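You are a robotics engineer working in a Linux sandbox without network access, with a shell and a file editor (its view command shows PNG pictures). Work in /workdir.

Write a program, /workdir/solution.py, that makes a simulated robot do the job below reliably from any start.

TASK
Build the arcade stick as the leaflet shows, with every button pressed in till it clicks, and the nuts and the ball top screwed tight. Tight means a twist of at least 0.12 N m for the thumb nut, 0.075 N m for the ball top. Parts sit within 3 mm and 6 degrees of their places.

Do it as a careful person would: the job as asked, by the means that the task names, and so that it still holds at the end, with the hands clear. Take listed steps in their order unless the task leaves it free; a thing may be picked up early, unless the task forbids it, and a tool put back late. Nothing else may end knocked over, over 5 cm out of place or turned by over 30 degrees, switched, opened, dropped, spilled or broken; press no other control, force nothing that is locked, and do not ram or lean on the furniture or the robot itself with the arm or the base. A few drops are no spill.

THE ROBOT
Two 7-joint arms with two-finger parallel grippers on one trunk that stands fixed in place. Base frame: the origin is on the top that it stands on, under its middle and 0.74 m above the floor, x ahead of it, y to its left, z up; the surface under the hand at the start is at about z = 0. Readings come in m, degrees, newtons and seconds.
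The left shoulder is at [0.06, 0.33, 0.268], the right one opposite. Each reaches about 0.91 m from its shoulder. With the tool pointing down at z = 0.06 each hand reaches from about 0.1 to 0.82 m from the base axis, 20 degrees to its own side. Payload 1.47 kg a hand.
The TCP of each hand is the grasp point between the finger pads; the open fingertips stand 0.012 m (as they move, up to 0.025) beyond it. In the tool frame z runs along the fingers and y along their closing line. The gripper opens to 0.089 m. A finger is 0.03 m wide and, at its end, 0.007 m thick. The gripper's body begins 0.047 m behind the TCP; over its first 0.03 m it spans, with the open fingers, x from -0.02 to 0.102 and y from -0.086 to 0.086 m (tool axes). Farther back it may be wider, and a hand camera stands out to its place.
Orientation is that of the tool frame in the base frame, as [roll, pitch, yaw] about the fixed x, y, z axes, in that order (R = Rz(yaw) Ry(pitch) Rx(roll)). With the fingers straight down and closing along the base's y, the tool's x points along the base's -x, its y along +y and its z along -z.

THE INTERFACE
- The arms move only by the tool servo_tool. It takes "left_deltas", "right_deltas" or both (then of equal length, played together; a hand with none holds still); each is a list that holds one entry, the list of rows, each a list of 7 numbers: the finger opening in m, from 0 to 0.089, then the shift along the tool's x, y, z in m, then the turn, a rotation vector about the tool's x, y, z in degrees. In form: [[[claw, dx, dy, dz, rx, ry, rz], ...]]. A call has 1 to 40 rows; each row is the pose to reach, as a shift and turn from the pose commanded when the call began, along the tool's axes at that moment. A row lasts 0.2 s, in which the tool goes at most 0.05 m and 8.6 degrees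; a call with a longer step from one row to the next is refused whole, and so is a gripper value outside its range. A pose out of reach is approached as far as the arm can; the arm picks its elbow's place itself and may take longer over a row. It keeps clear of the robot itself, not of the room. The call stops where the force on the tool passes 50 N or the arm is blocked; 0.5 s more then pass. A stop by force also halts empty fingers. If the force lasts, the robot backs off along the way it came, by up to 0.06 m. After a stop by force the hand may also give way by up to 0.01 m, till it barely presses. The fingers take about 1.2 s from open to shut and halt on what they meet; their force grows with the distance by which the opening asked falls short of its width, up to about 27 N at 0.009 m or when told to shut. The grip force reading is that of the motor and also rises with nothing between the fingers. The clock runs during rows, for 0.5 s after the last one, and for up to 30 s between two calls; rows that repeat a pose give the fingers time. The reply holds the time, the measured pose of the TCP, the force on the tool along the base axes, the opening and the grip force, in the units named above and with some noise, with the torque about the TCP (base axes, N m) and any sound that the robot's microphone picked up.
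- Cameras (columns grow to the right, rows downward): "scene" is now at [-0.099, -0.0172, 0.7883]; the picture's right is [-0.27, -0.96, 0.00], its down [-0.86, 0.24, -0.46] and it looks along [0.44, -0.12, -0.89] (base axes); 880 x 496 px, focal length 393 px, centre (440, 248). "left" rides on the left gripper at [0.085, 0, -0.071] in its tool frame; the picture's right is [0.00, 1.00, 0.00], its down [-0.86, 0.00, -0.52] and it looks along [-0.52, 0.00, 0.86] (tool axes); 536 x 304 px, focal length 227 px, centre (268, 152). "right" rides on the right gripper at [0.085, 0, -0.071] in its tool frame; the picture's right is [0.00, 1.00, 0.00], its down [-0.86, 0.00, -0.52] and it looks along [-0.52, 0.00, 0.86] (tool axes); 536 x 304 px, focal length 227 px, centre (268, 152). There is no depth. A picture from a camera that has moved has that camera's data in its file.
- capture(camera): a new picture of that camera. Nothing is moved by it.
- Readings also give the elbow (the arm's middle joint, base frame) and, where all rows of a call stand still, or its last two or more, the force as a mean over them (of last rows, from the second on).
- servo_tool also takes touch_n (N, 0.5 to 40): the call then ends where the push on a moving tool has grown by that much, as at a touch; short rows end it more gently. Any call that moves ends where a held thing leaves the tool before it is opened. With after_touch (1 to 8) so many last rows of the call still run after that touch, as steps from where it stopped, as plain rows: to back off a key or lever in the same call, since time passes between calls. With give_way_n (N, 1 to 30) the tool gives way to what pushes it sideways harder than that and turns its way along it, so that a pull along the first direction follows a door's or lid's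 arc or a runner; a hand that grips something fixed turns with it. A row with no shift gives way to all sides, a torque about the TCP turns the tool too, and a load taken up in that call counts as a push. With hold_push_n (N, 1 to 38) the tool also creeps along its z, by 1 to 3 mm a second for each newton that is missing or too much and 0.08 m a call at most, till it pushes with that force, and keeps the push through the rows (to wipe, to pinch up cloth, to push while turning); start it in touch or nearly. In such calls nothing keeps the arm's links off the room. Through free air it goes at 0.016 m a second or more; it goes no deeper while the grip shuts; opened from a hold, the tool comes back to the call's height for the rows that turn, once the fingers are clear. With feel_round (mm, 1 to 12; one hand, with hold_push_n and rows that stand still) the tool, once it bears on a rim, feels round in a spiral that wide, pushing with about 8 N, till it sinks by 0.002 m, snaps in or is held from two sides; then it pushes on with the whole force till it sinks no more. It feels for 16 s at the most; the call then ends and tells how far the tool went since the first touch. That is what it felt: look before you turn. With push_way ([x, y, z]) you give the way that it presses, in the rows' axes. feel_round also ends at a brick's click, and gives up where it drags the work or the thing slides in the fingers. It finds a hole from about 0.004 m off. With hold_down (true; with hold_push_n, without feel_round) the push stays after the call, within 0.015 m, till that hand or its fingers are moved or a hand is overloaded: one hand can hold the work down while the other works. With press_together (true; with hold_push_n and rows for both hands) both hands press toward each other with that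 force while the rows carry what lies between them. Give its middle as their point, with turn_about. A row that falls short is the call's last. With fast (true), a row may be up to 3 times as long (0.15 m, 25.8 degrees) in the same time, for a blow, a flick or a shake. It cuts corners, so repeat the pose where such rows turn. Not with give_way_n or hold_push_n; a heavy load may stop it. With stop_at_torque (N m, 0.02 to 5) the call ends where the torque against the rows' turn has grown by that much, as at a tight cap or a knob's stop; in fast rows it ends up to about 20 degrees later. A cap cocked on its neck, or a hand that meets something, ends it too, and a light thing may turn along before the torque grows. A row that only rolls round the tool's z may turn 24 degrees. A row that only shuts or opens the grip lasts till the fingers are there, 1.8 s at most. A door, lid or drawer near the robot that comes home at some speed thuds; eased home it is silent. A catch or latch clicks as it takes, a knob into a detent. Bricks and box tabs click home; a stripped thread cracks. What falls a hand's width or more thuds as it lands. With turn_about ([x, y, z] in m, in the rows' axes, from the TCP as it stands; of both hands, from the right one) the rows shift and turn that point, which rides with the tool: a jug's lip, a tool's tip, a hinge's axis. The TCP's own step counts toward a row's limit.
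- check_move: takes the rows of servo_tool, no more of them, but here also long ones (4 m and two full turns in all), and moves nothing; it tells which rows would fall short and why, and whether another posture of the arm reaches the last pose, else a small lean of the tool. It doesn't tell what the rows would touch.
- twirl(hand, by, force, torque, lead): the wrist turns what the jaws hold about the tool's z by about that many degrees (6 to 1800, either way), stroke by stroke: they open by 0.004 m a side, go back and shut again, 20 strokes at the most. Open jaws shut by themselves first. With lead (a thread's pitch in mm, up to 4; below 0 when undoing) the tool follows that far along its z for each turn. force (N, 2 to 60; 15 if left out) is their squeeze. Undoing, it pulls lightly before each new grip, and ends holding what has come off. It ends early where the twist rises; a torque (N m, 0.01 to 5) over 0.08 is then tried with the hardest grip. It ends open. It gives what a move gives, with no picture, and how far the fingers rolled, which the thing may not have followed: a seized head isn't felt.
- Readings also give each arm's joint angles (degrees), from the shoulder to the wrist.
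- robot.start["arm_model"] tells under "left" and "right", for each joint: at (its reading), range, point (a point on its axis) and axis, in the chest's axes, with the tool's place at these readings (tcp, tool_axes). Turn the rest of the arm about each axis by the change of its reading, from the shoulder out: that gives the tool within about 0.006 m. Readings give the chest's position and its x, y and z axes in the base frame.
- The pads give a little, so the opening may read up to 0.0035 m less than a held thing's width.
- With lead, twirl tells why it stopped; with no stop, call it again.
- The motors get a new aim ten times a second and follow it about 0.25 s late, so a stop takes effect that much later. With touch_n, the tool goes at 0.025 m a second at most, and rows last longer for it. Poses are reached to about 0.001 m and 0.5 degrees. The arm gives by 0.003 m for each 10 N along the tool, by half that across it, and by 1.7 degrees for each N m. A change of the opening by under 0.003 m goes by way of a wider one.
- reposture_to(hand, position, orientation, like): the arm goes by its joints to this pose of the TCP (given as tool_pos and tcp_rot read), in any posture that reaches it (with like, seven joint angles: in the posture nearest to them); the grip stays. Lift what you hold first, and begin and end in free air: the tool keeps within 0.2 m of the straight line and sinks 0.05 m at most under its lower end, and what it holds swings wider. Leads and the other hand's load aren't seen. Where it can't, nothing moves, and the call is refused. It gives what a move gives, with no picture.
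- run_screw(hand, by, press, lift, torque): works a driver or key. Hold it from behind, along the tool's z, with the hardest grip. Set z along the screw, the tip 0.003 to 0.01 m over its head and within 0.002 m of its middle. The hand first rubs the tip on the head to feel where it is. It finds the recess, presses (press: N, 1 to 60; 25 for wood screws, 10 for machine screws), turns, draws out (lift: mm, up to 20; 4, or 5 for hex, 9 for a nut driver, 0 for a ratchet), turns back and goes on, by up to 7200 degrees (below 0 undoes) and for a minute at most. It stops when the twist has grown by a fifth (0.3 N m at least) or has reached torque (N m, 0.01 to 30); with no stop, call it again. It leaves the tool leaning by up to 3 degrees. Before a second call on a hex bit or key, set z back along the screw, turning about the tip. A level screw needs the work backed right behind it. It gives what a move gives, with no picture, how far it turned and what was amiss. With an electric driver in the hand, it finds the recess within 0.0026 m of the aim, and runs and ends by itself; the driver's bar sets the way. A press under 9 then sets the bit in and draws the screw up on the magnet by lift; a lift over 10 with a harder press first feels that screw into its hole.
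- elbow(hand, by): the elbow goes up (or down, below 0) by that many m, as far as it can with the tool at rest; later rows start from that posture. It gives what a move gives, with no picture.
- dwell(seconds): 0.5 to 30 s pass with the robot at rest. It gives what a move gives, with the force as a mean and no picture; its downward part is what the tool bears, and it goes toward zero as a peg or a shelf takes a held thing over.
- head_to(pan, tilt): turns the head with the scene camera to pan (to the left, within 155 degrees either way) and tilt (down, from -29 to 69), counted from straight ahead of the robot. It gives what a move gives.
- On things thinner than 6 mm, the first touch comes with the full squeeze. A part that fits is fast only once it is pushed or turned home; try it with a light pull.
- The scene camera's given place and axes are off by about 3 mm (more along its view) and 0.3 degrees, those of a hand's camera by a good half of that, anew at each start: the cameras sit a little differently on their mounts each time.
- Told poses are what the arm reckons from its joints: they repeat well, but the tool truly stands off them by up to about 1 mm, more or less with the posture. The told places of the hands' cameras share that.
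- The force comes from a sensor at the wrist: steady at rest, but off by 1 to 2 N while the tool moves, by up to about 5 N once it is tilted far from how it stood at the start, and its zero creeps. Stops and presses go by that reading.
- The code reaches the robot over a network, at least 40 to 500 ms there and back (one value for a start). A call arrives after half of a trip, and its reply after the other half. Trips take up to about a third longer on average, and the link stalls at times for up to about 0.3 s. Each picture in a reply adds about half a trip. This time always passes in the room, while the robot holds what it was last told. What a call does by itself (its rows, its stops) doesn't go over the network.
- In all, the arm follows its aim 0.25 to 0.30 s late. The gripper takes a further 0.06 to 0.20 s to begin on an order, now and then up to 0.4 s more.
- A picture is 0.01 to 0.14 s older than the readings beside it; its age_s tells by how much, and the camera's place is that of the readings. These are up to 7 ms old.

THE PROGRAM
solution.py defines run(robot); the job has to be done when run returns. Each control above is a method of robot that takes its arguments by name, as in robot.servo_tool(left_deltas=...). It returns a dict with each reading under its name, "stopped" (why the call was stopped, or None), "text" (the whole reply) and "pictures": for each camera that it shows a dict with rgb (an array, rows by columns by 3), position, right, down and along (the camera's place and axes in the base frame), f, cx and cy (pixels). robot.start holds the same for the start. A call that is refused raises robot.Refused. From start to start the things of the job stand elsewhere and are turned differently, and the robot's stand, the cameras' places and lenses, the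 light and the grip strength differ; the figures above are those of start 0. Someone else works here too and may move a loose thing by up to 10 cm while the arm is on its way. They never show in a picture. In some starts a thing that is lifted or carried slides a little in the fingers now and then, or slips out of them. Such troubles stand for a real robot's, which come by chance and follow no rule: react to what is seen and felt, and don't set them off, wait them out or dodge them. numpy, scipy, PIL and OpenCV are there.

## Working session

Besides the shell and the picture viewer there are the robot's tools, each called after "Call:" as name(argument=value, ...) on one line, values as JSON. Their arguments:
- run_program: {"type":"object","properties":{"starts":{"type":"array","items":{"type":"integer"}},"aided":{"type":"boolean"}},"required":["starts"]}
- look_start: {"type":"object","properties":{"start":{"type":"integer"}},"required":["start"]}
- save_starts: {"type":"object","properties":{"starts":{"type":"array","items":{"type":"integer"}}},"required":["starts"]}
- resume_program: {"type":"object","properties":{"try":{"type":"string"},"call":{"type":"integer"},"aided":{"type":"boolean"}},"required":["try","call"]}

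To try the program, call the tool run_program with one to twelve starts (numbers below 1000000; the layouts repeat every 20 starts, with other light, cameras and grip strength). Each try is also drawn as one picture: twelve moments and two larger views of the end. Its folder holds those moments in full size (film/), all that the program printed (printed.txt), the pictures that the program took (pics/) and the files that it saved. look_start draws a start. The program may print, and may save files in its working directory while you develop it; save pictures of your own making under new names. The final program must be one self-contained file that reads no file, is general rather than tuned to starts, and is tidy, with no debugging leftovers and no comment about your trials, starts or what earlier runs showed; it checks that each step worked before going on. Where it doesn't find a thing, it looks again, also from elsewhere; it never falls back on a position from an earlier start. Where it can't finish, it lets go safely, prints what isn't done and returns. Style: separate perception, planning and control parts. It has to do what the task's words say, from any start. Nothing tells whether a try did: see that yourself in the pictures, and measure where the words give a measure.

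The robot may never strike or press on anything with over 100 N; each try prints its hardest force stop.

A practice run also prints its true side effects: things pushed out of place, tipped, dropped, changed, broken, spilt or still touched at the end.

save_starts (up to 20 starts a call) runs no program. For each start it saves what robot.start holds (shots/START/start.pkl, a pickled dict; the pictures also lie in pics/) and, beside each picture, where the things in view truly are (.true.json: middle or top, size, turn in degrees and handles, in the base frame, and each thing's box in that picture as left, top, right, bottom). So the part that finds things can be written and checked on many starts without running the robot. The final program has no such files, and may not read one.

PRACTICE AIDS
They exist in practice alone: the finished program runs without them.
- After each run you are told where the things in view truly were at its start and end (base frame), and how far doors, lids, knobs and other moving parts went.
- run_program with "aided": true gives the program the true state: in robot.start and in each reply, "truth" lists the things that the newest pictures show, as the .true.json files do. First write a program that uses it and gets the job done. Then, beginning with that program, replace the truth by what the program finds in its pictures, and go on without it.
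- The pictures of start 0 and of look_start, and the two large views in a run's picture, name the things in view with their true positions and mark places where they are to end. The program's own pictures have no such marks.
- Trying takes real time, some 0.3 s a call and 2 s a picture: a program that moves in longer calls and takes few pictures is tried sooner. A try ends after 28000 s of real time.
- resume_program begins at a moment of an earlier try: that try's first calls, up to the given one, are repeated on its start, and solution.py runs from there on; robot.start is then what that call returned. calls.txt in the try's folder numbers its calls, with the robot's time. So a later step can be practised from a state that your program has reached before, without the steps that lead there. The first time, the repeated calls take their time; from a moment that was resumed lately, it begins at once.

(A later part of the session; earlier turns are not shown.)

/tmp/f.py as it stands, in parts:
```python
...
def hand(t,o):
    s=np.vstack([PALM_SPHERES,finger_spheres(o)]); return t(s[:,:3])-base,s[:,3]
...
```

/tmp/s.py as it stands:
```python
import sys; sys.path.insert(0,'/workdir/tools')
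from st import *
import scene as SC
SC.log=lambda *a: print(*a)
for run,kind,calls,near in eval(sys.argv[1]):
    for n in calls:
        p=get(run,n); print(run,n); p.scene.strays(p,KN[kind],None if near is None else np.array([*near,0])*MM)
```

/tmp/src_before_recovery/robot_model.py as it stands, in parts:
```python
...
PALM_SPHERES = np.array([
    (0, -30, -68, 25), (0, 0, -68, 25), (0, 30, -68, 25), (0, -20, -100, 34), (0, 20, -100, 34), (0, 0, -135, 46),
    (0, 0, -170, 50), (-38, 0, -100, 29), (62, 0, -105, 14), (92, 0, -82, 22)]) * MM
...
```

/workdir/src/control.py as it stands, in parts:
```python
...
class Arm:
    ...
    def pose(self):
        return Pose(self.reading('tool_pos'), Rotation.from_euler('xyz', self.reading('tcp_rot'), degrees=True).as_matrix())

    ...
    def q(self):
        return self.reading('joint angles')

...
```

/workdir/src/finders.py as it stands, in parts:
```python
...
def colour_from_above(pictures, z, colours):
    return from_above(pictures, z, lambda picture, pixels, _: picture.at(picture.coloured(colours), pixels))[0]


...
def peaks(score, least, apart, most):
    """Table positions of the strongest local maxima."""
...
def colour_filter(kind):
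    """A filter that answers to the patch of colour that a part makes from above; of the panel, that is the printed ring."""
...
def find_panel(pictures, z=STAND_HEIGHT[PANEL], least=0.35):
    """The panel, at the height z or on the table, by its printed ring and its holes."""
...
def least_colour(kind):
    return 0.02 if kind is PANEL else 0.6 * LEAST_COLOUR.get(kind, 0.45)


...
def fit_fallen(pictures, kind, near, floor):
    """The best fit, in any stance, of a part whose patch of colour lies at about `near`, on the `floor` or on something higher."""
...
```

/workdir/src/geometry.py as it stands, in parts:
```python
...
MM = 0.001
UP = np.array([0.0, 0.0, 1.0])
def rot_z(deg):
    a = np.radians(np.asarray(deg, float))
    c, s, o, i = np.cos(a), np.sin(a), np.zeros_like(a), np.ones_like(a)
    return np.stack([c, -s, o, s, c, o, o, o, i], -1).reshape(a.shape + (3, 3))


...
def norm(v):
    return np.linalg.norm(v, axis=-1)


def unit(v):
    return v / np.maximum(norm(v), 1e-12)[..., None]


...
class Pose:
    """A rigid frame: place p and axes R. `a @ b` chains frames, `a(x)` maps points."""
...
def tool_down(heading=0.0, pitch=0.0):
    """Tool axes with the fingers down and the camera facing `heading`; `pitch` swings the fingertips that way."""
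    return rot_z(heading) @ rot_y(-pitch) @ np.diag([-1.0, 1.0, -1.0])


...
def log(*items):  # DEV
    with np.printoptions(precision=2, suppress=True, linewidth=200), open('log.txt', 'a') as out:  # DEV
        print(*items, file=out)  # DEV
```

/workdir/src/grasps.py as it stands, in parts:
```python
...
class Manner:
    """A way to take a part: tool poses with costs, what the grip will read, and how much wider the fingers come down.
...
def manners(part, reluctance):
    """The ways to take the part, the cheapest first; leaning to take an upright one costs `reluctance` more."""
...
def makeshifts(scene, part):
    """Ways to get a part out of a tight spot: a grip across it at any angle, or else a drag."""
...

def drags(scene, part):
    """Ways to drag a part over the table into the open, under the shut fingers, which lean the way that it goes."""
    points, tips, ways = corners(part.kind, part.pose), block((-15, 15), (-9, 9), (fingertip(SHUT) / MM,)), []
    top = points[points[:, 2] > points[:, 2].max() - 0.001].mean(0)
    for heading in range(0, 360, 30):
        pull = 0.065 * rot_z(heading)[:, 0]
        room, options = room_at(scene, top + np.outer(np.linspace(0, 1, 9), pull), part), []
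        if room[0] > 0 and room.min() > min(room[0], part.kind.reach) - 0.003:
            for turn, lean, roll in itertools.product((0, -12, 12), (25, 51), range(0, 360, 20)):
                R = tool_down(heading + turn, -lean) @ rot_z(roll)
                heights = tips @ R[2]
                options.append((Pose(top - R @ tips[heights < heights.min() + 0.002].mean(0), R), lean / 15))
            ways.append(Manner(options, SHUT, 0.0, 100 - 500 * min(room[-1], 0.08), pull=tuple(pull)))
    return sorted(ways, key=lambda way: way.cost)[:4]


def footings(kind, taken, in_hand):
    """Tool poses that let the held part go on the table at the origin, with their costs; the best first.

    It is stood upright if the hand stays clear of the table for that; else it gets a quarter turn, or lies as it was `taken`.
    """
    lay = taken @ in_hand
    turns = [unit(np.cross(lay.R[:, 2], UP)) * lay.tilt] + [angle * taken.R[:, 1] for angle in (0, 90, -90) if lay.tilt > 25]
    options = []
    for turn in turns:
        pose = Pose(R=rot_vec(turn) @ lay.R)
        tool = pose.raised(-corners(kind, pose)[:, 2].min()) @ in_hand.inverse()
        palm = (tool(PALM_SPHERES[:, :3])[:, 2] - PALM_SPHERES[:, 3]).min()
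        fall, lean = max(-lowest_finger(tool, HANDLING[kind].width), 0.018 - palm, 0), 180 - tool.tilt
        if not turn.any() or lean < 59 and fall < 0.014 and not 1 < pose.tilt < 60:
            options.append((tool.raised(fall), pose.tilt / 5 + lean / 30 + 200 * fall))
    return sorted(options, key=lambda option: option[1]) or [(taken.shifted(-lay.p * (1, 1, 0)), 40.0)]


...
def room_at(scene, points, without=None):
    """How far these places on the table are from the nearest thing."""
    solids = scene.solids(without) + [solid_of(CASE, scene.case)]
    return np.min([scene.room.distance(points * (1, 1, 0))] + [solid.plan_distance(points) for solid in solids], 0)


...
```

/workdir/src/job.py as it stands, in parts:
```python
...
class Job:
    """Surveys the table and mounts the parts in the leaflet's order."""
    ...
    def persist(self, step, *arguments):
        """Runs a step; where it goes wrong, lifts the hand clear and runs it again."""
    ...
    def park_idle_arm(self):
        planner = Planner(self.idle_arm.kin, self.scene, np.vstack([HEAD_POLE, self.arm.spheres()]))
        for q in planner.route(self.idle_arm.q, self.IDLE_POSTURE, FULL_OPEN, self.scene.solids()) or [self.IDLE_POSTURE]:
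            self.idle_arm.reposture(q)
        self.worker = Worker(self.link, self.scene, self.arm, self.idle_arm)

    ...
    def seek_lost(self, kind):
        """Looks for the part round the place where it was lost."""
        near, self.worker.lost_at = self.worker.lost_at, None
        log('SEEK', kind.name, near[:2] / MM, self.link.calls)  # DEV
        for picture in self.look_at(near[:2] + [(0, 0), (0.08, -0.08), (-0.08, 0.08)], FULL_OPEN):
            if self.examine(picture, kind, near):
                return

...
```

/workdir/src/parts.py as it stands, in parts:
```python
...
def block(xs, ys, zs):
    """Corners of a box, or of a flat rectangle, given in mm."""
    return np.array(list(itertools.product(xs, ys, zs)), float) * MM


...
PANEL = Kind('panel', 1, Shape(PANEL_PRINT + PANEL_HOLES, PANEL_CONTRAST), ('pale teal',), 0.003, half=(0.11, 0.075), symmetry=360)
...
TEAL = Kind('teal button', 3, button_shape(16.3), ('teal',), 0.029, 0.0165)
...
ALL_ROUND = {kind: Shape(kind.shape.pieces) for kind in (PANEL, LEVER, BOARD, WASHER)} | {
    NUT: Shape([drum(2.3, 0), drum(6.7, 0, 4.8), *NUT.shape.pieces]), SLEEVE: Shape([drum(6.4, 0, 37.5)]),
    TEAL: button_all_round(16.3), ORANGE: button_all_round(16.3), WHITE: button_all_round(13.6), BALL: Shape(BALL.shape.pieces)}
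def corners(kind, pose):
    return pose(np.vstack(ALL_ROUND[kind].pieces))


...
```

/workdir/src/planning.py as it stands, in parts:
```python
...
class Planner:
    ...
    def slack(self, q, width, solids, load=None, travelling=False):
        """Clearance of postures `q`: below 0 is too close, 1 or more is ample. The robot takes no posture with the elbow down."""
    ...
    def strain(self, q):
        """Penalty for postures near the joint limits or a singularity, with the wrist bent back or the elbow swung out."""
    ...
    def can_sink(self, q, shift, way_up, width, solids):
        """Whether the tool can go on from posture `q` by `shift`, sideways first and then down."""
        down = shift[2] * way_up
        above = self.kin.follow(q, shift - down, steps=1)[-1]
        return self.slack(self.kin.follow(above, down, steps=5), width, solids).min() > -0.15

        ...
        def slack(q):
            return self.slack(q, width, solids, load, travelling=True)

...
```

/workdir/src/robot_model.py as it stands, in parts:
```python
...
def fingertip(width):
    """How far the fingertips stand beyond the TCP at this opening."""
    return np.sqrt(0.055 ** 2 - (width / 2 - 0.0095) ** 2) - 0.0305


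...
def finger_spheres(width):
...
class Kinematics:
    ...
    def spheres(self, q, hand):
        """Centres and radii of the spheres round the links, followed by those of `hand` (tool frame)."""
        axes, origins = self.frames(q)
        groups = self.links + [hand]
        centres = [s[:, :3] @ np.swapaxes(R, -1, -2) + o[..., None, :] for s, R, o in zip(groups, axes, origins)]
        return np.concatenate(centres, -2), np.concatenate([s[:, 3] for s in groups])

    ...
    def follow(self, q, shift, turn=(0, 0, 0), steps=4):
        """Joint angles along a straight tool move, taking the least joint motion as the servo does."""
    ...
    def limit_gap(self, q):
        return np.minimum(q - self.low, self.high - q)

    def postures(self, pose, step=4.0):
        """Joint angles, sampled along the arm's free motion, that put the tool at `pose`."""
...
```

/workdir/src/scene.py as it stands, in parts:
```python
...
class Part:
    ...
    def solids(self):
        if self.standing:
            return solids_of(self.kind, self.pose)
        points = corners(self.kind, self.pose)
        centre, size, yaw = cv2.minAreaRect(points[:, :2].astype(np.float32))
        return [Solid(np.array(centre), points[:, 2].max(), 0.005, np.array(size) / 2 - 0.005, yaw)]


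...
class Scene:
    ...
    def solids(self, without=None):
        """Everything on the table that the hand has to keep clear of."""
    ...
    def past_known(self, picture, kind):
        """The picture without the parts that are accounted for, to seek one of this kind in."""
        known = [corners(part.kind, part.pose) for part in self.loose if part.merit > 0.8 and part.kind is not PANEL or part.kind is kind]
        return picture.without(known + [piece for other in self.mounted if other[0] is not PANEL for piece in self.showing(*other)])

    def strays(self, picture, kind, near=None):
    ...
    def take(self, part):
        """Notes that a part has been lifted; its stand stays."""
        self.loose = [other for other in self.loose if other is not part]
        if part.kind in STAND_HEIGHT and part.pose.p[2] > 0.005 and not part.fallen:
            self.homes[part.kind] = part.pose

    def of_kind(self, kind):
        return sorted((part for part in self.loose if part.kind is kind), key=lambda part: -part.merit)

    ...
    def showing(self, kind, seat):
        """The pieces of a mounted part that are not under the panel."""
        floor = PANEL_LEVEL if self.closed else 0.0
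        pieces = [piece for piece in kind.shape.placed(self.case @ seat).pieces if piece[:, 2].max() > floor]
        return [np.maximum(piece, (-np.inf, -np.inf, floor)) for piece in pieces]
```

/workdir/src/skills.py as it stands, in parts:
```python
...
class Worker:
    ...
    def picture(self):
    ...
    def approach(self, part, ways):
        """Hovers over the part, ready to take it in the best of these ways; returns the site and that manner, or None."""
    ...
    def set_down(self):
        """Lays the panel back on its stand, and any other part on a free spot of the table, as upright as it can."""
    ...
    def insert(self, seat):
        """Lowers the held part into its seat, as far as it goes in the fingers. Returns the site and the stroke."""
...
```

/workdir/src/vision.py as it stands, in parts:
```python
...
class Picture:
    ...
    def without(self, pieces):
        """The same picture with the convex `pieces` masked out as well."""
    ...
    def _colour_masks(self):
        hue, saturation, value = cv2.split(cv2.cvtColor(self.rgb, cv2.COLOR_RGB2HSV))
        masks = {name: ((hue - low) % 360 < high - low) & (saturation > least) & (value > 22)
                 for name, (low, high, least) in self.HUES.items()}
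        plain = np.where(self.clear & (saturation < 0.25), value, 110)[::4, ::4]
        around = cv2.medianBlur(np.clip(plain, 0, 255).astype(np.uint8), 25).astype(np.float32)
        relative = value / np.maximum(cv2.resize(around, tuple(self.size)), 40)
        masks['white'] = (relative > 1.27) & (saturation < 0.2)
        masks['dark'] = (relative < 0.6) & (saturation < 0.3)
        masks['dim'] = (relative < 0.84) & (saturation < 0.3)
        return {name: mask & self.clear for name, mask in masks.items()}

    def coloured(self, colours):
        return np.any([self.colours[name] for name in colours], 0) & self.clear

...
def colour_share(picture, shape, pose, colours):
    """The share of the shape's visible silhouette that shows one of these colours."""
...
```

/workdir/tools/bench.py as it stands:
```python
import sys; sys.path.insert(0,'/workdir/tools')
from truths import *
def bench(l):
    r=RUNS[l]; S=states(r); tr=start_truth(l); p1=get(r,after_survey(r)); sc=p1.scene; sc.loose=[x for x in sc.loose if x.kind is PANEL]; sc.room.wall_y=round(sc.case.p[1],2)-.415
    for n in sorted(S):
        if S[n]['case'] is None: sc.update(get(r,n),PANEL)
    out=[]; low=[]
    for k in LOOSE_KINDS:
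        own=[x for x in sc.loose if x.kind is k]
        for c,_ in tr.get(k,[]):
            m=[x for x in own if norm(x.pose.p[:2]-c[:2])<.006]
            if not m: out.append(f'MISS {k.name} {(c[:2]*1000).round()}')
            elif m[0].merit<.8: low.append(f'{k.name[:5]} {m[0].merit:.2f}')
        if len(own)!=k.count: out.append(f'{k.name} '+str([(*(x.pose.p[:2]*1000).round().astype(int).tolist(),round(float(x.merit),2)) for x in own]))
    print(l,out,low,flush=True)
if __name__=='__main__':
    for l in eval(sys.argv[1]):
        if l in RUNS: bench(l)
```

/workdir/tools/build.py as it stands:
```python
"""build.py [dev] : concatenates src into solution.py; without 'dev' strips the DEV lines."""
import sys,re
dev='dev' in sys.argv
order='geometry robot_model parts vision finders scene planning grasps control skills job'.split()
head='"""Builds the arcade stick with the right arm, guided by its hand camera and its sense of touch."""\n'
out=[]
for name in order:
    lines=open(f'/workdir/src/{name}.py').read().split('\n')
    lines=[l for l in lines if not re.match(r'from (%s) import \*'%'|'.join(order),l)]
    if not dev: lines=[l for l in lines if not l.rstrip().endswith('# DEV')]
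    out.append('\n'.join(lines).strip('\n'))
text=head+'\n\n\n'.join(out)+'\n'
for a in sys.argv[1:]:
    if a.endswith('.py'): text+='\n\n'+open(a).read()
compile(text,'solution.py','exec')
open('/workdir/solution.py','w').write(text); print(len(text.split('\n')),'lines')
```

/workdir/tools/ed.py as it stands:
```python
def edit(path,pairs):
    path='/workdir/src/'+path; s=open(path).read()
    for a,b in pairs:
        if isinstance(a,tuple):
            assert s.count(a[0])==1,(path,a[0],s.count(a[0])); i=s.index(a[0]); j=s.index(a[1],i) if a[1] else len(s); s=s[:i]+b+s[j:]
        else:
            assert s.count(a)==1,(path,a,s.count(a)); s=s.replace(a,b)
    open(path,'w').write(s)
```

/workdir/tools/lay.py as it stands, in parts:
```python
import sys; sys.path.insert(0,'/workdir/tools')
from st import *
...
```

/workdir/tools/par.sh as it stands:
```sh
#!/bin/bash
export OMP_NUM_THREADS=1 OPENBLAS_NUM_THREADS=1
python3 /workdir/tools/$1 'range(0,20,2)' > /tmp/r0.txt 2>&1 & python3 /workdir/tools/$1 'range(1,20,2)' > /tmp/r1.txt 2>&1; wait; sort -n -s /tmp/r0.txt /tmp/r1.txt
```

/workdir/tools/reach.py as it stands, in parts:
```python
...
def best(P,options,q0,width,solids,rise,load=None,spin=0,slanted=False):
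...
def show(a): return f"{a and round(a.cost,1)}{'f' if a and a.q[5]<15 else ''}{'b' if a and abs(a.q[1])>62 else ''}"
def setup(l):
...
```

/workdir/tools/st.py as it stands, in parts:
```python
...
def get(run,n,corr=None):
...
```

View /workdir/view/m.png

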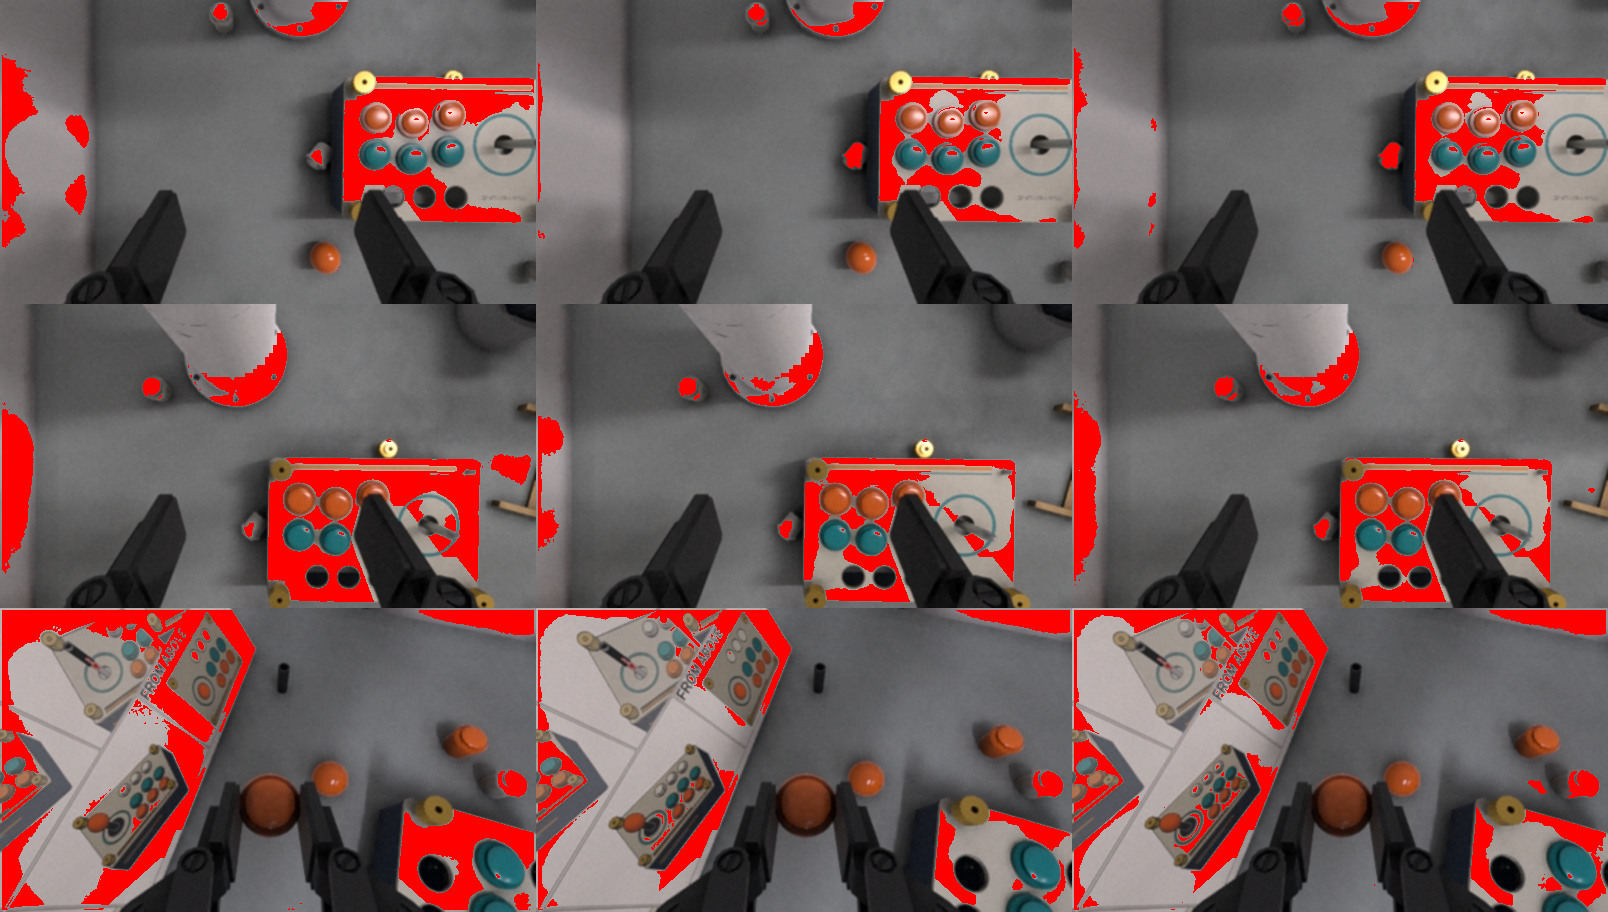

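```bash
cd /workdir; cat > /tmp/e.py <<'E'
import sys; sys.path.insert(0,'/workdir/tools')
from ed import edit
edit('vision.py',[
(('        plain = np.where(self.clear',"        masks['dark']"),'''        plain = np.clip(np.where(self.clear & (saturation < 0.25), value, 110)[::4, ::4], 40, 255).astype(np.uint8)
        relative, nearby = (value / cv2.resize(cv2.medianBlur(plain, span).astype(np.float32), tuple(self.size)) for span in (25, 13))
        masks['white'] = ((relative > 1.27) | (nearby > 1.2)) & (saturation < 0.2)
''')])
E
python3 /tmp/e.py; tools/par.sh bench.py | cut -c1-200 | grep -v "\[\] \[\]"; python3 /tmp/s.py "[('040_start121','white button',(808,),(265,-368)),('040_start121','white button',(826,841,974),None)]" 2>&1 | cut -c1-200
cat > /tmp/s3.py <<'E'
import sys; sys.path.insert(0,'/workdir/tools')
from st import *
rows=[]
for n in (292,295,298):
    p=get('040_start127',n); sc=p.scene; v=sc.past_known(p,PANEL)
    im=np.clip(p.rgb,0,255).astype(np.uint8); o=im.copy(); o[v.coloured(PANEL.colours)]=(255,0,0); o[~v.clear]//=3; rows.append(o)
    for lv in (.033,.063):
        a=cv2.filter2D(colour_from_above([v],lv,PANEL.colours),-1,colour_filter(PANEL)); print(n,lv,round(a.max(),2),peaks(a,0,.03,2))
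    f=find_panel([v],.0625); print(f and (f.pose.p,f.pose.yaw,f.quality,f.seen), [ (k.name) for k,_ in sc.mounted],[(x.kind.name,x.pose.p) for x in sc.loose if x.kind is PANEL])
cv2.imwrite('/workdir/view/m.png',np.hstack(rows)[...,::-1])
E
python3 /tmp/s3.py
```

```text
4 ['MISS thumb nut [  45. -493.]', 'thumb nut [(264, -510, 1.02), (281, -426, 0.89), (337, -436, 0.88)]'] []
12 [] ['white 0.69']
040_start121 808
   strays white button [(262, -301, 7, 51, 0.56, 1.0), (104, -426, 0, 3, 0.68, 1.0), (103, -426, 0, 0, 0.68, 1.0)]
040_start121 826
   strays white button [(105, -424, 0, 0, 0.65, 0.86), (315, -209, 63, 91, 0.49, 1.0), (227, -123, 57, 50, 0.48, 1.0), (228, -123, 57, 45, 0.45, 1.0)]
040_start121 841
   strays white button [(104, -423, 1, 5, 0.71, 1.0), (104, -424, 0, 0, 0.65, 1.0), (274, -313, 27, 131, 0.57, 0.8), (223, -125, 64, 91, 0.46, 1.0)]
040_start121 974
   strays white button [(261, -299, 13, 83, 0.67, 1.0), (238, -156, 59, 42, 0.48, 0.99), (254, -153, 63, 89, 0.43, 0.66), (246, -220, 61, 47, 0.45, 0.42)]
292 0.033 0.28 [array([ 0.25, -0.11,  0.  ]), array([ 0.28, -0.06,  0.  ])]
292 0.063 0.31 [array([ 0.26, -0.12,  0.  ]), array([ 0.29, -0.07,  0.  ])]
(array([ 0.28, -0.18,  0.06]), -83.74047184781439, 0.8655861784829617, 0.7575757575757576) ['lever unit', 'encoder board'] []
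295 0.033 0.01 [array([ 0.43, -0.28,  0.  ]), array([ 0.44, -0.32,  0.  ])]
295 0.063 0.01 [array([ 0.42, -0.3 ,  0.  ]), array([ 0.43, -0.27,  0.  ])]
None ['lever unit', 'encoder board'] []
298 0.033 0.27 [array([ 0.28, -0.13,  0.  ]), array([ 0.26, -0.19,  0.  ])]
298 0.063 0.49 [array([ 0.27, -0.12,  0.  ]), array([ 0.26, -0.18,  0.  ])]
(array([ 0.28, -0.18,  0.06]), -83.81175997354215, 0.8720591036839556, 0.5124378109452736) ['lever unit', 'encoder board'] []
```

View /workdir/view/m.png

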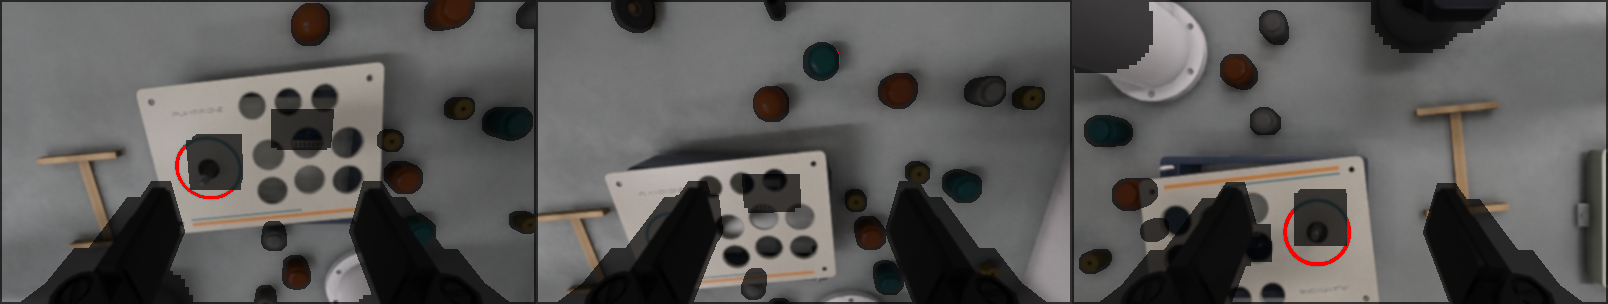

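```bash
cd /workdir; cat > /tmp/e.py <<'E'
import sys; sys.path.insert(0,'/workdir/tools')
from ed import edit
edit('scene.py',[
('''        return picture.without(known + [piece for other in self.mounted if other[0] is not PANEL for piece in self.showing(*other)])
''','''        mounted = [piece for other in self.mounted if PANEL not in (kind, other[0]) for piece in self.showing(*other)]
        return picture.without(known + mounted)
''')])
E
python3 /tmp/e.py; python3 /tmp/s.py "[('040_start127','panel',(292,295,298),(264,-179))]" 2>&1 | cut -c1-200
cat > /tmp/s4.py <<'E'
import sys; sys.path.insert(0,'/workdir/tools')
from st import *
p=get('040_start127',292); v=p.scene.past_known(p,PANEL)
for lv in (.033,.063):
    a=cv2.filter2D(colour_from_above([v],lv,PANEL.colours),-1,colour_filter(PANEL)); pl=peaks(a,0,.03,1)[0]; print(lv,a.max(),pl)
    f=fit_fallen([v],PANEL,pl+lv*UP,.008); print(f.pose.p/MM,f.pose.yaw,f.pose.tilt,f.quality,f.seen,colour_share(v,ALL_ROUND[PANEL],f.pose,PANEL.colours))
E
python3 /tmp/s4.py
```

```text
040_start127 292
   strays panel [(277, -179, 63, 0, 0.78, 0.93), (276, -179, 62, 1, 0.74, 0.93)]
040_start127 295
   strays panel []
040_start127 298
   strays panel [(276, -179, 64, 1, 0.7, 0.61)]
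0.033 0.18680353 [ 0.25 -0.12  0.  ]
[ 263.45 -175.46   32.12] -84.56650059625026 12.713832578614932 0.34763774384897106 0.935 0.02613474768438449
0.063 0.5738636 [ 0.26 -0.12  0.  ]
[ 276.53 -179.     63.18] -83.64827353830526 0.28874174343661707 0.7821740237022758 0.9292929292929293 0.020616056269706525
```

```bash
cd /workdir; sed -i 's/return 0.02 if kind is PANEL else/return 0.01 if kind is PANEL else/' src/finders.py; cat > exp/drag.py <<'E'
TIME_CAP=500
def run(robot):
    job=Job(robot); job.park_idle_arm(); job.persist(job.survey); w=job.worker; sc=job.scene
    for attempt in range(3):
        part=min(sc.of_kind(TEAL),key=lambda x:x.pose.p[0]); log('STEP',part.pose.p/MM,part.merit)
        reached=w.approach(part,manners(part,3)) or w.approach(part,makeshifts(sc,part))
        if not reached: return print('no way')
        if w.take(part,*reached):
            w.set_down(); return print('taken',attempt)
        if w.lost_at is not None: job.seek_lost(TEAL)
E
python3 tools/build.py dev exp/drag.py; cat > /tmp/f19.py <<'E'
import sys; sys.path.insert(0,'/workdir/tools')
from reach import *
p,P,sc,q0=setup(19)
part=min(sc.of_kind(TEAL),key=lambda x:x.pose.p[0]); print(part.merit)
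t=time.time(); ways=makeshifts(sc,part); print(time.time()-t)
for m in ways:
    t=time.time(); s=best(P,m.options,q0,m.width+m.play,sc.solids(part),.095,slanted=True)
    print(len(m.options),round(m.least_cost,1),np.round(m.pull,3),show(s),s and (s.q.round(),s.work.R[:,2].round(2),s.work.R[:,0].round(2),[P.can_sink(s.q,s.work.p-s.hover.p+e,s.way_up,m.width+m.play,sc.solids(part)) for e in (0,np.array(m.pull))]),round(time.time()-t,1))
E
python3 /tmp/f19.py
```

```text
2549 lines
0.9889896899816656
0.1591789722442627
720 0.0 [0. 0. 0.] None None 3.8
720 0.0 [0. 0. 0.] None None 3.3
108 73.0 [0.07 0.   0.  ] None None 0.8
108 77.0 [-0.06 -0.03  0.  ] None None 0.6
108 77.0 [ 0.06 -0.03  0.  ] None None 0.7
108 86.4 [0.06 0.03 0.  ] None None 0.7
```

```bash
cd /workdir; cat > /tmp/f19.py <<'E'
import sys; sys.path.insert(0,'/workdir/tools')
from reach import *
p,P,sc,q0=setup(19)
part=min(sc.of_kind(TEAL),key=lambda x:x.pose.p[0]); m=drags(sc,part)[0]; solids=sc.solids(part); rows=[]
for tool,c in m.options:
    q=P.kin.postures(tool); q=q[(P.kin.limit_gap(q)>P.LIMIT_MARGIN).all(1)]
    if not len(q): continue
    s=P.slack(q,SHUT,solids)
    for k in np.where(s>0)[0]:
        r=[]
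        for sl in (1,2.5,100):
            up=UP-sl*tool.R[:,2]; up/=up[2]; path=P.kin.follow(q[k],.095*up,steps=5); ss=P.slack(path,SHUT,solids); r.append((ss.round(1).tolist(),round(float(P.slack(path[-1],SHUT,solids,None,True)),1)))
        rows.append((s[k],tool.R[:,2].round(2),tool.R[:,0].round(2),q[k].round(),r))
rows.sort(key=lambda r:-r[0]); print(len(rows))
for r in rows[:10]: print(round(r[0],2),*r[1:])
E
python3 /tmp/f19.py | cut -c1-260
```

```text
13
0.01 [-0.78  0.   -0.63] [ 0.31  0.87 -0.39] [  97.   19. -114.  170.   -2.   66.  -84.] [([0.0, 0.3, 0.3, 0.3, 0.3, 0.3], -0.1), ([0.0, 0.3, 0.3, 0.3, 0.3, 0.3], -0.1), ([0.0, 0.2, 0.2, 0.2, 0.2, 0.1], -0.1)]
0.01 [-0.78  0.   -0.63] [ 0.31  0.87 -0.39] [  93.   23. -108.  170.    2.   66.  -88.] [([0.0, 0.3, 0.3, 0.3, 0.3, 0.3], -0.1), ([0.0, 0.3, 0.3, 0.3, 0.3, 0.3], -0.1), ([0.0, 0.3, 0.3, 0.3, 0.3, 0.3], -0.1)]
0.01 [-0.78  0.   -0.63] [ 0.31  0.87 -0.39] [  90.   27. -103.  170.    7.   66.  -92.] [([0.0, 0.3, 0.3, 0.3, 0.3, 0.3], -0.1), ([0.0, 0.3, 0.3, 0.3, 0.3, 0.3], -0.1), ([0.0, 0.3, 0.3, 0.3, 0.3, 0.3], -0.1)]
0.01 [-0.78  0.   -0.63] [ 0.31  0.87 -0.39] [ 89.  31. -99. 170.  12.  67. -96.] [([0.0, 0.3, 0.3, 0.3, 0.3, 0.3], -0.1), ([0.0, 0.3, 0.3, 0.3, 0.3, 0.3], -0.1), ([0.0, 0.3, 0.3, 0.3, 0.3, 0.3], -0.1)]
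0.01 [-0.78  0.   -0.63] [ 0.31  0.87 -0.39] [  87.   36.  -96.  170.   16.   68. -100.] [([0.0, 0.3, 0.3, 0.3, 0.3, 0.3], -0.0), ([0.0, 0.4, 0.3, 0.3, 0.3, 0.3], -0.0), ([0.0, 0.3, 0.3, 0.3, 0.3, 0.3], -0.0)]
0.01 [-0.78  0.   -0.63] [ 0.31  0.87 -0.39] [  87.   40.  -93.  169.   21.   69. -104.] [([0.0, 0.3, 0.3, 0.3, 0.3, 0.3], -0.0), ([0.0, 0.4, 0.3, 0.3, 0.3, 0.3], -0.0), ([0.0, 0.3, 0.3, 0.3, 0.3, 0.3], -0.0)]
0.01 [-0.78  0.   -0.63] [ 0.31  0.87 -0.39] [  86.   45.  -91.  169.   25.   71. -108.] [([0.0, 0.3, 0.4, 0.3, 0.3, 0.3], -0.0), ([0.0, 0.4, 0.3, 0.3, 0.3, 0.3], -0.0), ([0.0, 0.4, 0.3, 0.3, 0.3, 0.3], -0.0)]
0.01 [-0.78  0.   -0.63] [ 0.31  0.87 -0.39] [  86.   50.  -88.  169.   29.   73. -112.] [([0.0, 0.3, 0.4, 0.3, 0.3, 0.3], -0.0), ([0.0, 0.4, 0.3, 0.3, 0.3, 0.3], -0.0), ([0.0, 0.4, 0.3, 0.3, 0.3, 0.3], -0.0)]
0.01 [-0.78  0.   -0.63] [ 0.31  0.87 -0.39] [  86.   55.  -86.  168.   33.   76. -116.] [([0.0, 0.3, 0.4, 0.4, 0.3, 0.3], -0.0), ([0.0, 0.4, 0.4, 0.3, 0.3, 0.3], -0.0), ([0.0, 0.4, 0.3, 0.3, 0.3, 0.3], -0.0)]
0.01 [-0.78  0.   -0.63] [ 0.31  0.87 -0.39] [  86.   60.  -85.  168.   37.   79. -120.] [([0.0, 0.3, 0.4, 0.4, 0.3, 0.3], -0.0), ([0.0, 0.4, 0.4, 0.3, 0.3, 0.3], -0.0), ([0.0, 0.4, 0.3, 0.3, 0.3, 0.3], -0.0)]
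```

```bash
cd /workdir; cat > /tmp/g19.py <<'E'
import sys; sys.path.insert(0,'/workdir/tools')
from reach import *
p,P,sc,q0=setup(19)
part=min(sc.of_kind(TEAL),key=lambda x:x.pose.p[0]); solids=sc.solids(part); tips=block((-15, 15), (-9, 9), (fingertip(SHUT) / MM,)); top=part.pose.p+(0,0,.0273)
G=P.kin.foot_guard
for lean in (45,51,57):
  for az in (0,8,16,24):
    row=[]
    for roll in (70,80,90,100,110,120,130,140,250,260,270,280,290):
        R=tool_down(az,-lean)@rot_z(roll); h=tips@R[2]; tool=Pose(top-R@tips[h<h.min()+.002].mean(0),R)
        q=P.kin.postures(tool); q=q[(P.kin.limit_gap(q)>P.LIMIT_MARGIN).all(1)]
        if not len(q): row.append('   -   '); continue
        s=P.slack(q,SHUT,solids); hand=np.vstack([PALM_SPHERES,finger_spheres(SHUT)]); c=tool(hand[:,:3])
        g=norm(c-G[:3])-G[3]-hand[:,3]; row.append(f'{s.max():4.1f}/{g.min()*1000:2.0f}')
    print(lean,f'{az:2d}',' '.join(row))
E
python3 /tmp/g19.py | cut -c1-260
```

```text
45  0 -2.3/ 8 -1.3/ 7 -0.2/19 -0.1/25  0.1/29 -0.3/25 -0.8/21 -1.2/15 -1.2/ 8 -1.3/ 7 -1.7/19 -2.3/31 -2.0/29
45  8 -3.3/ 8 -2.2/ 7 -1.1/11 -0.6/14 -0.2/19 -0.6/24 -1.1/18 -1.6/11 -1.2/ 8 -1.3/ 7 -1.2/19 -1.9/32 -1.6/29
45 16 -4.3/ 5 -3.1/ 5 -2.1/ 3 -1.5/ 4 -1.1/ 9 -1.0/15 -1.5/16 -1.9/ 9 -2.0/ 5 -1.7/ 5 -0.8/19 -1.4/30 -1.2/27
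45 24 -5.2/ 1 -4.0/ 1 -3.0/-5 -2.4/-5 -2.0/-2 -1.5/ 4 -2.0/11 -2.4/ 7 -2.9/ 1 -2.7/ 1 -1.6/14 -0.8/21 -0.9/21
51  0 -1.5/ 8 -1.3/ 7 -0.2/20 -0.1/28  0.1/29  0.0/26 -0.5/22 -0.9/16 -1.1/ 8 -1.3/ 7 -1.7/20 -2.3/32 -2.0/29
51  8 -2.4/ 8 -1.3/ 7 -0.6/14 -0.4/17  0.0/23 -0.3/25 -0.8/19 -1.3/12 -1.2/ 8 -1.2/ 7 -1.2/19 -1.8/32 -1.6/29
51 16 -3.4/ 6 -2.3/ 5 -1.5/ 5 -1.3/ 7 -0.9/11 -0.6/18 -1.2/16 -1.7/ 8 -1.4/ 6 -1.4/ 5 -0.5/18 -1.2/30 -1.1/27
51 24 -4.4/ 2 -3.2/ 1 -2.5/-4 -2.1/-4 -1.8/ 0 -1.3/ 7 -1.6/13 -2.1/ 5 -2.2/ 2 -1.9/ 1 -0.9/15 -0.6/22 -0.6/22
57  0 -1.1/ 9 -1.2/ 7 -0.2/20 -0.1/32  0.1/29  0.2/26 -0.3/23 -0.6/19 -1.1/ 9 -1.2/ 7 -1.7/20 -2.3/32 -2.0/29
57  8 -1.6/ 8 -1.3/ 7 -0.4/17 -0.1/20  0.3/26 -0.0/25 -0.5/20 -1.0/13 -1.2/ 8 -1.3/ 7 -1.1/19 -1.7/32 -1.5/29
57 16 -2.6/ 6 -1.5/ 6 -1.3/ 7 -1.1/ 9 -0.6/14 -0.4/21 -1.0/15 -1.5/ 8 -1.3/ 6 -1.4/ 6 -0.4/18 -1.1/30 -1.0/27
57 24 -3.5/ 2 -2.4/ 2 -2.0/-3 -2.0/-2 -1.6/ 3 -1.0/10 -1.4/11 -2.0/ 4 -1.6/ 2 -1.6/ 2 -0.5/16 -0.4/23 -0.3/24
```

```bash
cd /workdir; cat > /tmp/g19.py <<'E'
import sys; sys.path.insert(0,'/workdir/tools')
from reach import *
p,P,sc,q0=setup(19)
part=min(sc.of_kind(TEAL),key=lambda x:x.pose.p[0]); solids=sc.solids(part); tips=block((-15, 15), (-9, 9), (fingertip(SHUT) / MM,)); top=part.pose.p+(0,0,.0273)
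G=P.kin.foot_guard; hand=np.vstack([PALM_SPHERES,finger_spheres(SHUT)]); res=[]
for off in eval(sys.argv[1]):
 res=[]
 for lean in (51,57,63,69):
  for az in (-6,0,4,8,12,18):
    for roll in list(range(0,360,10)):
        R=tool_down(az,-lean)@rot_z(roll); h=tips@R[2]; tool=Pose(top+np.array([*off,0])*MM-R@tips[h<h.min()+.002].mean(0),R)
        c=tool(hand[:,:3]); g=(norm(c-G[:3])-G[3]-hand[:,3]).min()
        if g<.022 or (c[:,1]-hand[:,3]).min()<sc.room.wall_y+.004: continue
        q=P.kin.postures(tool); q=q[(P.kin.limit_gap(q)>P.LIMIT_MARGIN).all(1)]
        if not len(q): continue
        s=P.slack(q,SHUT,solids); q=q[s>0]
        if not len(q): continue
        up=UP-R[:,2]; up/=up[2]; path=P.kin.follow(q,.095*up,steps=5); ss=np.minimum(P.slack(path,SHUT,solids).min(0),P.slack(path[-1],SHUT,solids,None,True)); k=ss.argmax()
        cc,rr=P.kin.spheres(path[-1][k],hand); wall=cc[:,1]-rr-sc.room.wall_y; j=wall.argmin(); n=len(P.kin.link_of)
        res.append((ss[k],lean,az,roll,'guard',round(g*1000),'wall',round(wall[j]*1000),P.kin.link_of[j] if j<n else f'h{j-n}',q[k].round(),round(float(P.strain(q[k])),1)))
 res.sort(key=lambda r:-r[0]); print(off,len(res),sum(r[0]>0 for r in res))
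 for r in res[:9]: print(round(r[0],2),*r[1:])
E
(python3 /tmp/g19.py "[(0,0)]" > /tmp/o1 & python3 /tmp/g19.py "[(6,0)]" >/tmp/o2; wait); cat /tmp/o1 /tmp/o2
```

```text
(0, 0) 12 6
0.32 57 8 110 guard 26 wall 24 h7 [ 82.   9. -95. 167. -14.  68. -84.] 4.9
0.22 57 4 110 guard 29 wall 16 h7 [ 75.  17. -88. 166.  -4.  67. -92.] 3.1
0.17 57 4 120 guard 26 wall 21 h7 [ 78.  15. -91. 166.  -6.  67. -80.] 3.5
0.16 51 4 110 guard 28 wall 15 h7 [  91.   75.  -80.  167.   46.   87. -140.] 5.6
0.05 51 8 110 guard 23 wall 24 h7 [ 133.   11. -149.  171.  -16.   66.  -84.] 0.0
0.04 57 4 100 guard 26 wall 13 h7 [  71.   15.  -85.  166.   -6.   67. -100.] 3.5
-0.03 57 0 120 guard 26 wall 11 h7 [ 73.  20. -87. 166.  -0.  68. -84.] 2.7
-0.04 51 0 120 guard 26 wall 11 h7 [  88.   79.  -80.  166.   48.   92. -132.] 6.7
-0.04 51 4 100 guard 23 wall 11 h7 [  90.   78.  -79.  166.   48.   89. -152.] 6.5
(6, 0) 26 16
0.6 57 8 110 guard 30 wall 26 h7 [  85.   53.  -79.  164.   30.   75. -124.] 1.9
0.53 51 8 110 guard 28 wall 23 h7 [ 107.   17. -118.  171.   -7.   65.  -92.] 1.3
0.36 57 8 100 guard 26 wall 25 h7 [ 73.  11. -85. 165. -11.  67. -96.] 4.4
0.34 57 12 110 guard 26 wall 33 h7 [  89.    4. -101.  166.  -18.   69.  -80.] 5.8
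0.23 57 4 110 guard 30 wall 16 h7 [ 73.  18. -85. 165.  -4.  67. -92.] 3.0
0.21 57 8 120 guard 27 wall 31 h7 [  84.   41.  -82.  166.   20.   71. -104.] 1.3
0.2 57 4 120 guard 27 wall 21 h7 [  84.   62.  -78.  163.   36.   81. -120.] 2.8
0.16 51 4 110 guard 30 wall 15 h7 [  90.   75.  -80.  166.   46.   88. -140.] 5.7
0.15 51 4 120 guard 26 wall 19 h7 [ 107.   16. -122.  170.   -7.   66.  -80.] 1.0
```

```bash
cd /workdir; cat > /tmp/e.py <<'E'
import sys; sys.path.insert(0,'/workdir/tools')
from ed import edit
edit('grasps.py',[
(('def drags(scene, part):','def footings('),'''def drags(scene, part):
    """Ways to drag a part over the table into the open, under the shut fingers, which lean the way that it goes."""
    points, tips, ways = corners(part.kind, part.pose), block((-15, 15), (-9, 9), (fingertip(SHUT) / MM,)), []
    top = points[points[:, 2] > points[:, 2].max() - 0.001].mean(0)
    for heading in range(0, 360, 30):
        pull = 0.065 * rot_z(heading)[:, 0]
        room, options = room_at(scene, top + np.outer(np.linspace(0, 1, 9), pull), part), []
        if room[0] > 0 and room.min() > min(room[0], part.kind.reach) - 0.003:
            for turn, lean, roll in itertools.product(range(-12, 15, 4), (30, 55), range(0, 360, 10)):
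                R = tool_down(heading + turn, -lean) @ rot_z(roll)
                lowest = tips[tips @ R[2] < (tips @ R[2]).min() + 0.002].mean(0)
                options.append((Pose(top + 0.004 * unit(pull) * part.standing - R @ lowest, R), lean / 15))
            ways.append(Manner(options, SHUT, 0.0, 100 - 500 * min(room[-1], 0.08), pull=tuple(pull)))
    return sorted(ways, key=lambda way: way.cost)[:4]


''')])
E
python3 /tmp/e.py; cat > /tmp/f19.py <<'E'
import sys; sys.path.insert(0,'/workdir/tools')
from reach import *
p,P,sc,q0=setup(19)
part=min(sc.of_kind(TEAL),key=lambda x:x.pose.p[0]); print(part.merit)
t=time.time(); ways=drags(sc,part); print(time.time()-t)
for m in ways:
    t=time.time(); s=best(P,m.options,q0,m.width+m.play,sc.solids(part),.095,slanted=True)
    print(len(m.options),round(m.least_cost,1),np.round(m.pull,3),show(s),s and (s.q.round(),s.work.R[:,2].round(2),s.work.R[:,0].round(2),[P.can_sink(s.q,s.work.p-s.hover.p+e,s.way_up,m.width+m.play,sc.solids(part)) for e in (0,np.array(m.pull))]),round(time.time()-t,1))
E
python3 /tmp/f19.py; python3 tools/build.py dev exp/drag.py
```

```text
0.9889896899816656
0.2568328380584717
504 73.4 [0.07 0.   0.  ] 10.1 (array([  99.,   46., -107.,  156.,    9.,   91., -117.]), array([-0.81, -0.11, -0.57]), array([ 0.06,  0.96, -0.28]), [np.True_, np.True_]) 4.9
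504 77.3 [-0.06 -0.03  0.  ] None None 3.6
504 77.3 [ 0.06 -0.03  0.  ] None None 3.9
504 86.8 [0.06 0.03 0.  ] None None 4.9
2549 lines
```

Call:
run_program(starts=[19,59,79], aided=true)

```text
start 19: the program ran to its end; ended at 232 s after 98 calls; force stops 0; side effects: none; picture: runs/041_start19/film.png
truly, at the start (base frame, m): encoder board middle [0.408, -0.062, 0.006], turned -75.0 degrees; lever unit middle [0.439, 0.048, 0.042], turned -158.0 degrees; control panel middle [0.231, 0.168, 0.014], turned -27.0 degrees; shaft sleeve middle [0.367, 0.015, 0.019], turned 13.0 degrees; dust washer middle [0.527, 0.083, 0.011], turned 105.0 degrees; thumb nut middle [0.416, -0.446, 0.008], turned -42.0 degrees; thumb nut middle [0.417, -0.175, 0.008], turned -85.0 degrees; thumb nut middle [0.3, -0.338, 0.008], turned -58.0 degrees; thumb nut middle [0.319, -0.222, 0.008], turned 158.0 degrees; orange button middle [0.021, -0.168, 0.014], turned -110.0 degrees; orange button middle [0.103, -0.069, 0.014], turned 55.0 degrees; orange button middle [0.196, -0.337, 0.014], turned 116.0 degrees; teal button middle [0.35, -0.282, 0.014], turned -153.0 degrees; white button middle [0.486, -0.271, 0.014], turned 158.0 degrees; white button middle [0.493, -0.09, 0.014], turned -56.0 degrees; white button middle [0.141, -0.284, 0.014], turned -73.0 degrees
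truly, at the end (base frame, m): encoder board middle [0.408, -0.062, 0.006], turned -75.0 degrees; lever unit middle [0.439, 0.048, 0.042], turned -158.0 degrees; control panel middle [0.231, 0.168, 0.014], turned -27.0 degrees; shaft sleeve middle [0.367, 0.015, 0.019], turned 13.0 degrees; dust washer middle [0.527, 0.083, 0.011], turned 105.0 degrees; thumb nut middle [0.417, -0.175, 0.008], turned -85.0 degrees; thumb nut middle [0.319, -0.222, 0.008], turned 158.0 degrees; orange button middle [0.021, -0.168, 0.014], turned -110.0 degrees; orange button middle [0.196, -0.337, 0.014], turned 116.0 degrees; teal button middle [0.104, -0.395, 0.016], turned 101.0 degrees; teal button middle [0.35, -0.282, 0.014], turned -153.0 degrees; white button middle [0.486, -0.271, 0.014], turned 158.0 degrees; white button middle [0.493, -0.09, 0.014], turned -56.0 degrees; white button middle [0.141, -0.284, 0.014], turned -73.0 degrees; ball top middle [0.241, -0.24, 0.016], turned 61.0 degrees; arcade stick case middle [0.265, -0.08, 0.031], turned -90.0 degrees

start 59: the program ran to its end; ended at 252 s after 118 calls; force stops 0; side effects: none; picture: runs/041_start59/film.png
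truly, at the start (base frame, m): encoder board middle [0.408, -0.062, 0.006], turned -75.0 degrees; lever unit middle [0.439, 0.048, 0.042], turned -158.0 degrees; control panel middle [0.231, 0.169, 0.014], turned -27.0 degrees; shaft sleeve middle [0.367, 0.015, 0.019], turned 13.0 degrees; dust washer middle [0.527, 0.083, 0.011], turned 105.0 degrees; thumb nut middle [0.416, -0.446, 0.008], turned -42.0 degrees; thumb nut middle [0.417, -0.175, 0.008], turned -85.0 degrees; thumb nut middle [0.3, -0.338, 0.008], turned -58.0 degrees; thumb nut middle [0.319, -0.222, 0.008], turned 158.0 degrees; orange button middle [0.021, -0.168, 0.014], turned -110.0 degrees; orange button middle [0.103, -0.069, 0.014], turned 55.0 degrees; teal button middle [0.269, -0.424, 0.014], turned -138.0 degrees; teal button middle [0.35, -0.282, 0.014], turned -153.0 degrees; white button middle [0.486, -0.271, 0.014], turned 158.0 degrees; white button middle [0.493, -0.09, 0.014], turned -56.0 degrees; ball top middle [0.242, -0.24, 0.016], turned 61.0 degrees
truly, at the end (base frame, m): encoder board middle [0.408, -0.062, 0.006], turned -75.0 degrees; lever unit middle [0.439, 0.048, 0.042], turned -158.0 degrees; control panel middle [0.231, 0.169, 0.014], turned -27.0 degrees; shaft sleeve middle [0.367, 0.015, 0.019], turned 13.0 degrees; dust washer middle [0.527, 0.083, 0.011], turned 105.0 degrees; thumb nut middle [0.417, -0.175, 0.008], turned -85.0 degrees; thumb nut middle [0.319, -0.222, 0.008], turned 158.0 degrees; orange button middle [0.021, -0.168, 0.014], turned -110.0 degrees; orange button middle [0.103, -0.069, 0.014], turned 55.0 degrees; orange button middle [0.196, -0.337, 0.014], turned 116.0 degrees; teal button middle [0.107, -0.409, 0.016], turned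 95.0 degrees; white button middle [0.486, -0.271, 0.014], turned 158.0 degrees; white button middle [0.493, -0.09, 0.014], turned -56.0 degrees; white button middle [0.141, -0.284, 0.014], turned -73.0 degrees; ball top middle [0.242, -0.24, 0.016], turned 61.0 degrees; arcade stick case middle [0.265, -0.08, 0.031], turned -90.0 degrees

start 79: the program ran to its end; ended at 227 s after 98 calls; force stops 0; side effects: none; picture: runs/041_start79/film.png
truly, at the start (base frame, m): encoder board middle [0.408, -0.062, 0.006], turned -75.0 degrees; lever unit middle [0.439, 0.048, 0.042], turned -158.0 degrees; control panel middle [0.231, 0.169, 0.014], turned -27.0 degrees; shaft sleeve middle [0.367, 0.015, 0.019], turned 13.0 degrees; dust washer middle [0.527, 0.083, 0.011], turned 105.0 degrees; thumb nut middle [0.416, -0.446, 0.008], turned -42.0 degrees; thumb nut middle [0.417, -0.175, 0.008], turned -85.0 degrees; thumb nut middle [0.3, -0.338, 0.008], turned -58.0 degrees; thumb nut middle [0.319, -0.222, 0.008], turned 158.0 degrees; orange button middle [0.021, -0.168, 0.014], turned -110.0 degrees; orange button middle [0.103, -0.069, 0.014], turned 55.0 degrees; teal button middle [0.35, -0.282, 0.014], turned -153.0 degrees; white button middle [0.486, -0.271, 0.014], turned 158.0 degrees; white button middle [0.493, -0.09, 0.014], turned -56.0 degrees; white button middle [0.141, -0.284, 0.014], turned -73.0 degrees; ball top middle [0.242, -0.24, 0.016], turned 61.0 degrees
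truly, at the end (base frame, m): encoder board middle [0.408, -0.062, 0.006], turned -75.0 degrees; lever unit middle [0.439, 0.048, 0.042], turned -158.0 degrees; control panel middle [0.231, 0.169, 0.014], turned -27.0 degrees; shaft sleeve middle [0.367, 0.015, 0.019], turned 13.0 degrees; dust washer middle [0.527, 0.083, 0.011], turned 105.0 degrees; thumb nut middle [0.417, -0.175, 0.008], turned -85.0 degrees; thumb nut middle [0.3, -0.338, 0.008], turned -58.0 degrees; thumb nut middle [0.319, -0.222, 0.008], turned 158.0 degrees; orange button middle [0.021, -0.168, 0.014], turned -110.0 degrees; orange button middle [0.103, -0.069, 0.014], turned 55.0 degrees; orange button middle [0.196, -0.337, 0.014], turned 116.0 degrees; teal button middle [0.107, -0.409, 0.016], turned 93.0 degrees; white button middle [0.486, -0.271, 0.014], turned 158.0 degrees; white button middle [0.493, -0.09, 0.014], turned -56.0 degrees; white button middle [0.141, -0.284, 0.014], turned -73.0 degrees; ball top middle [0.242, -0.24, 0.016], turned 61.0 degrees
```

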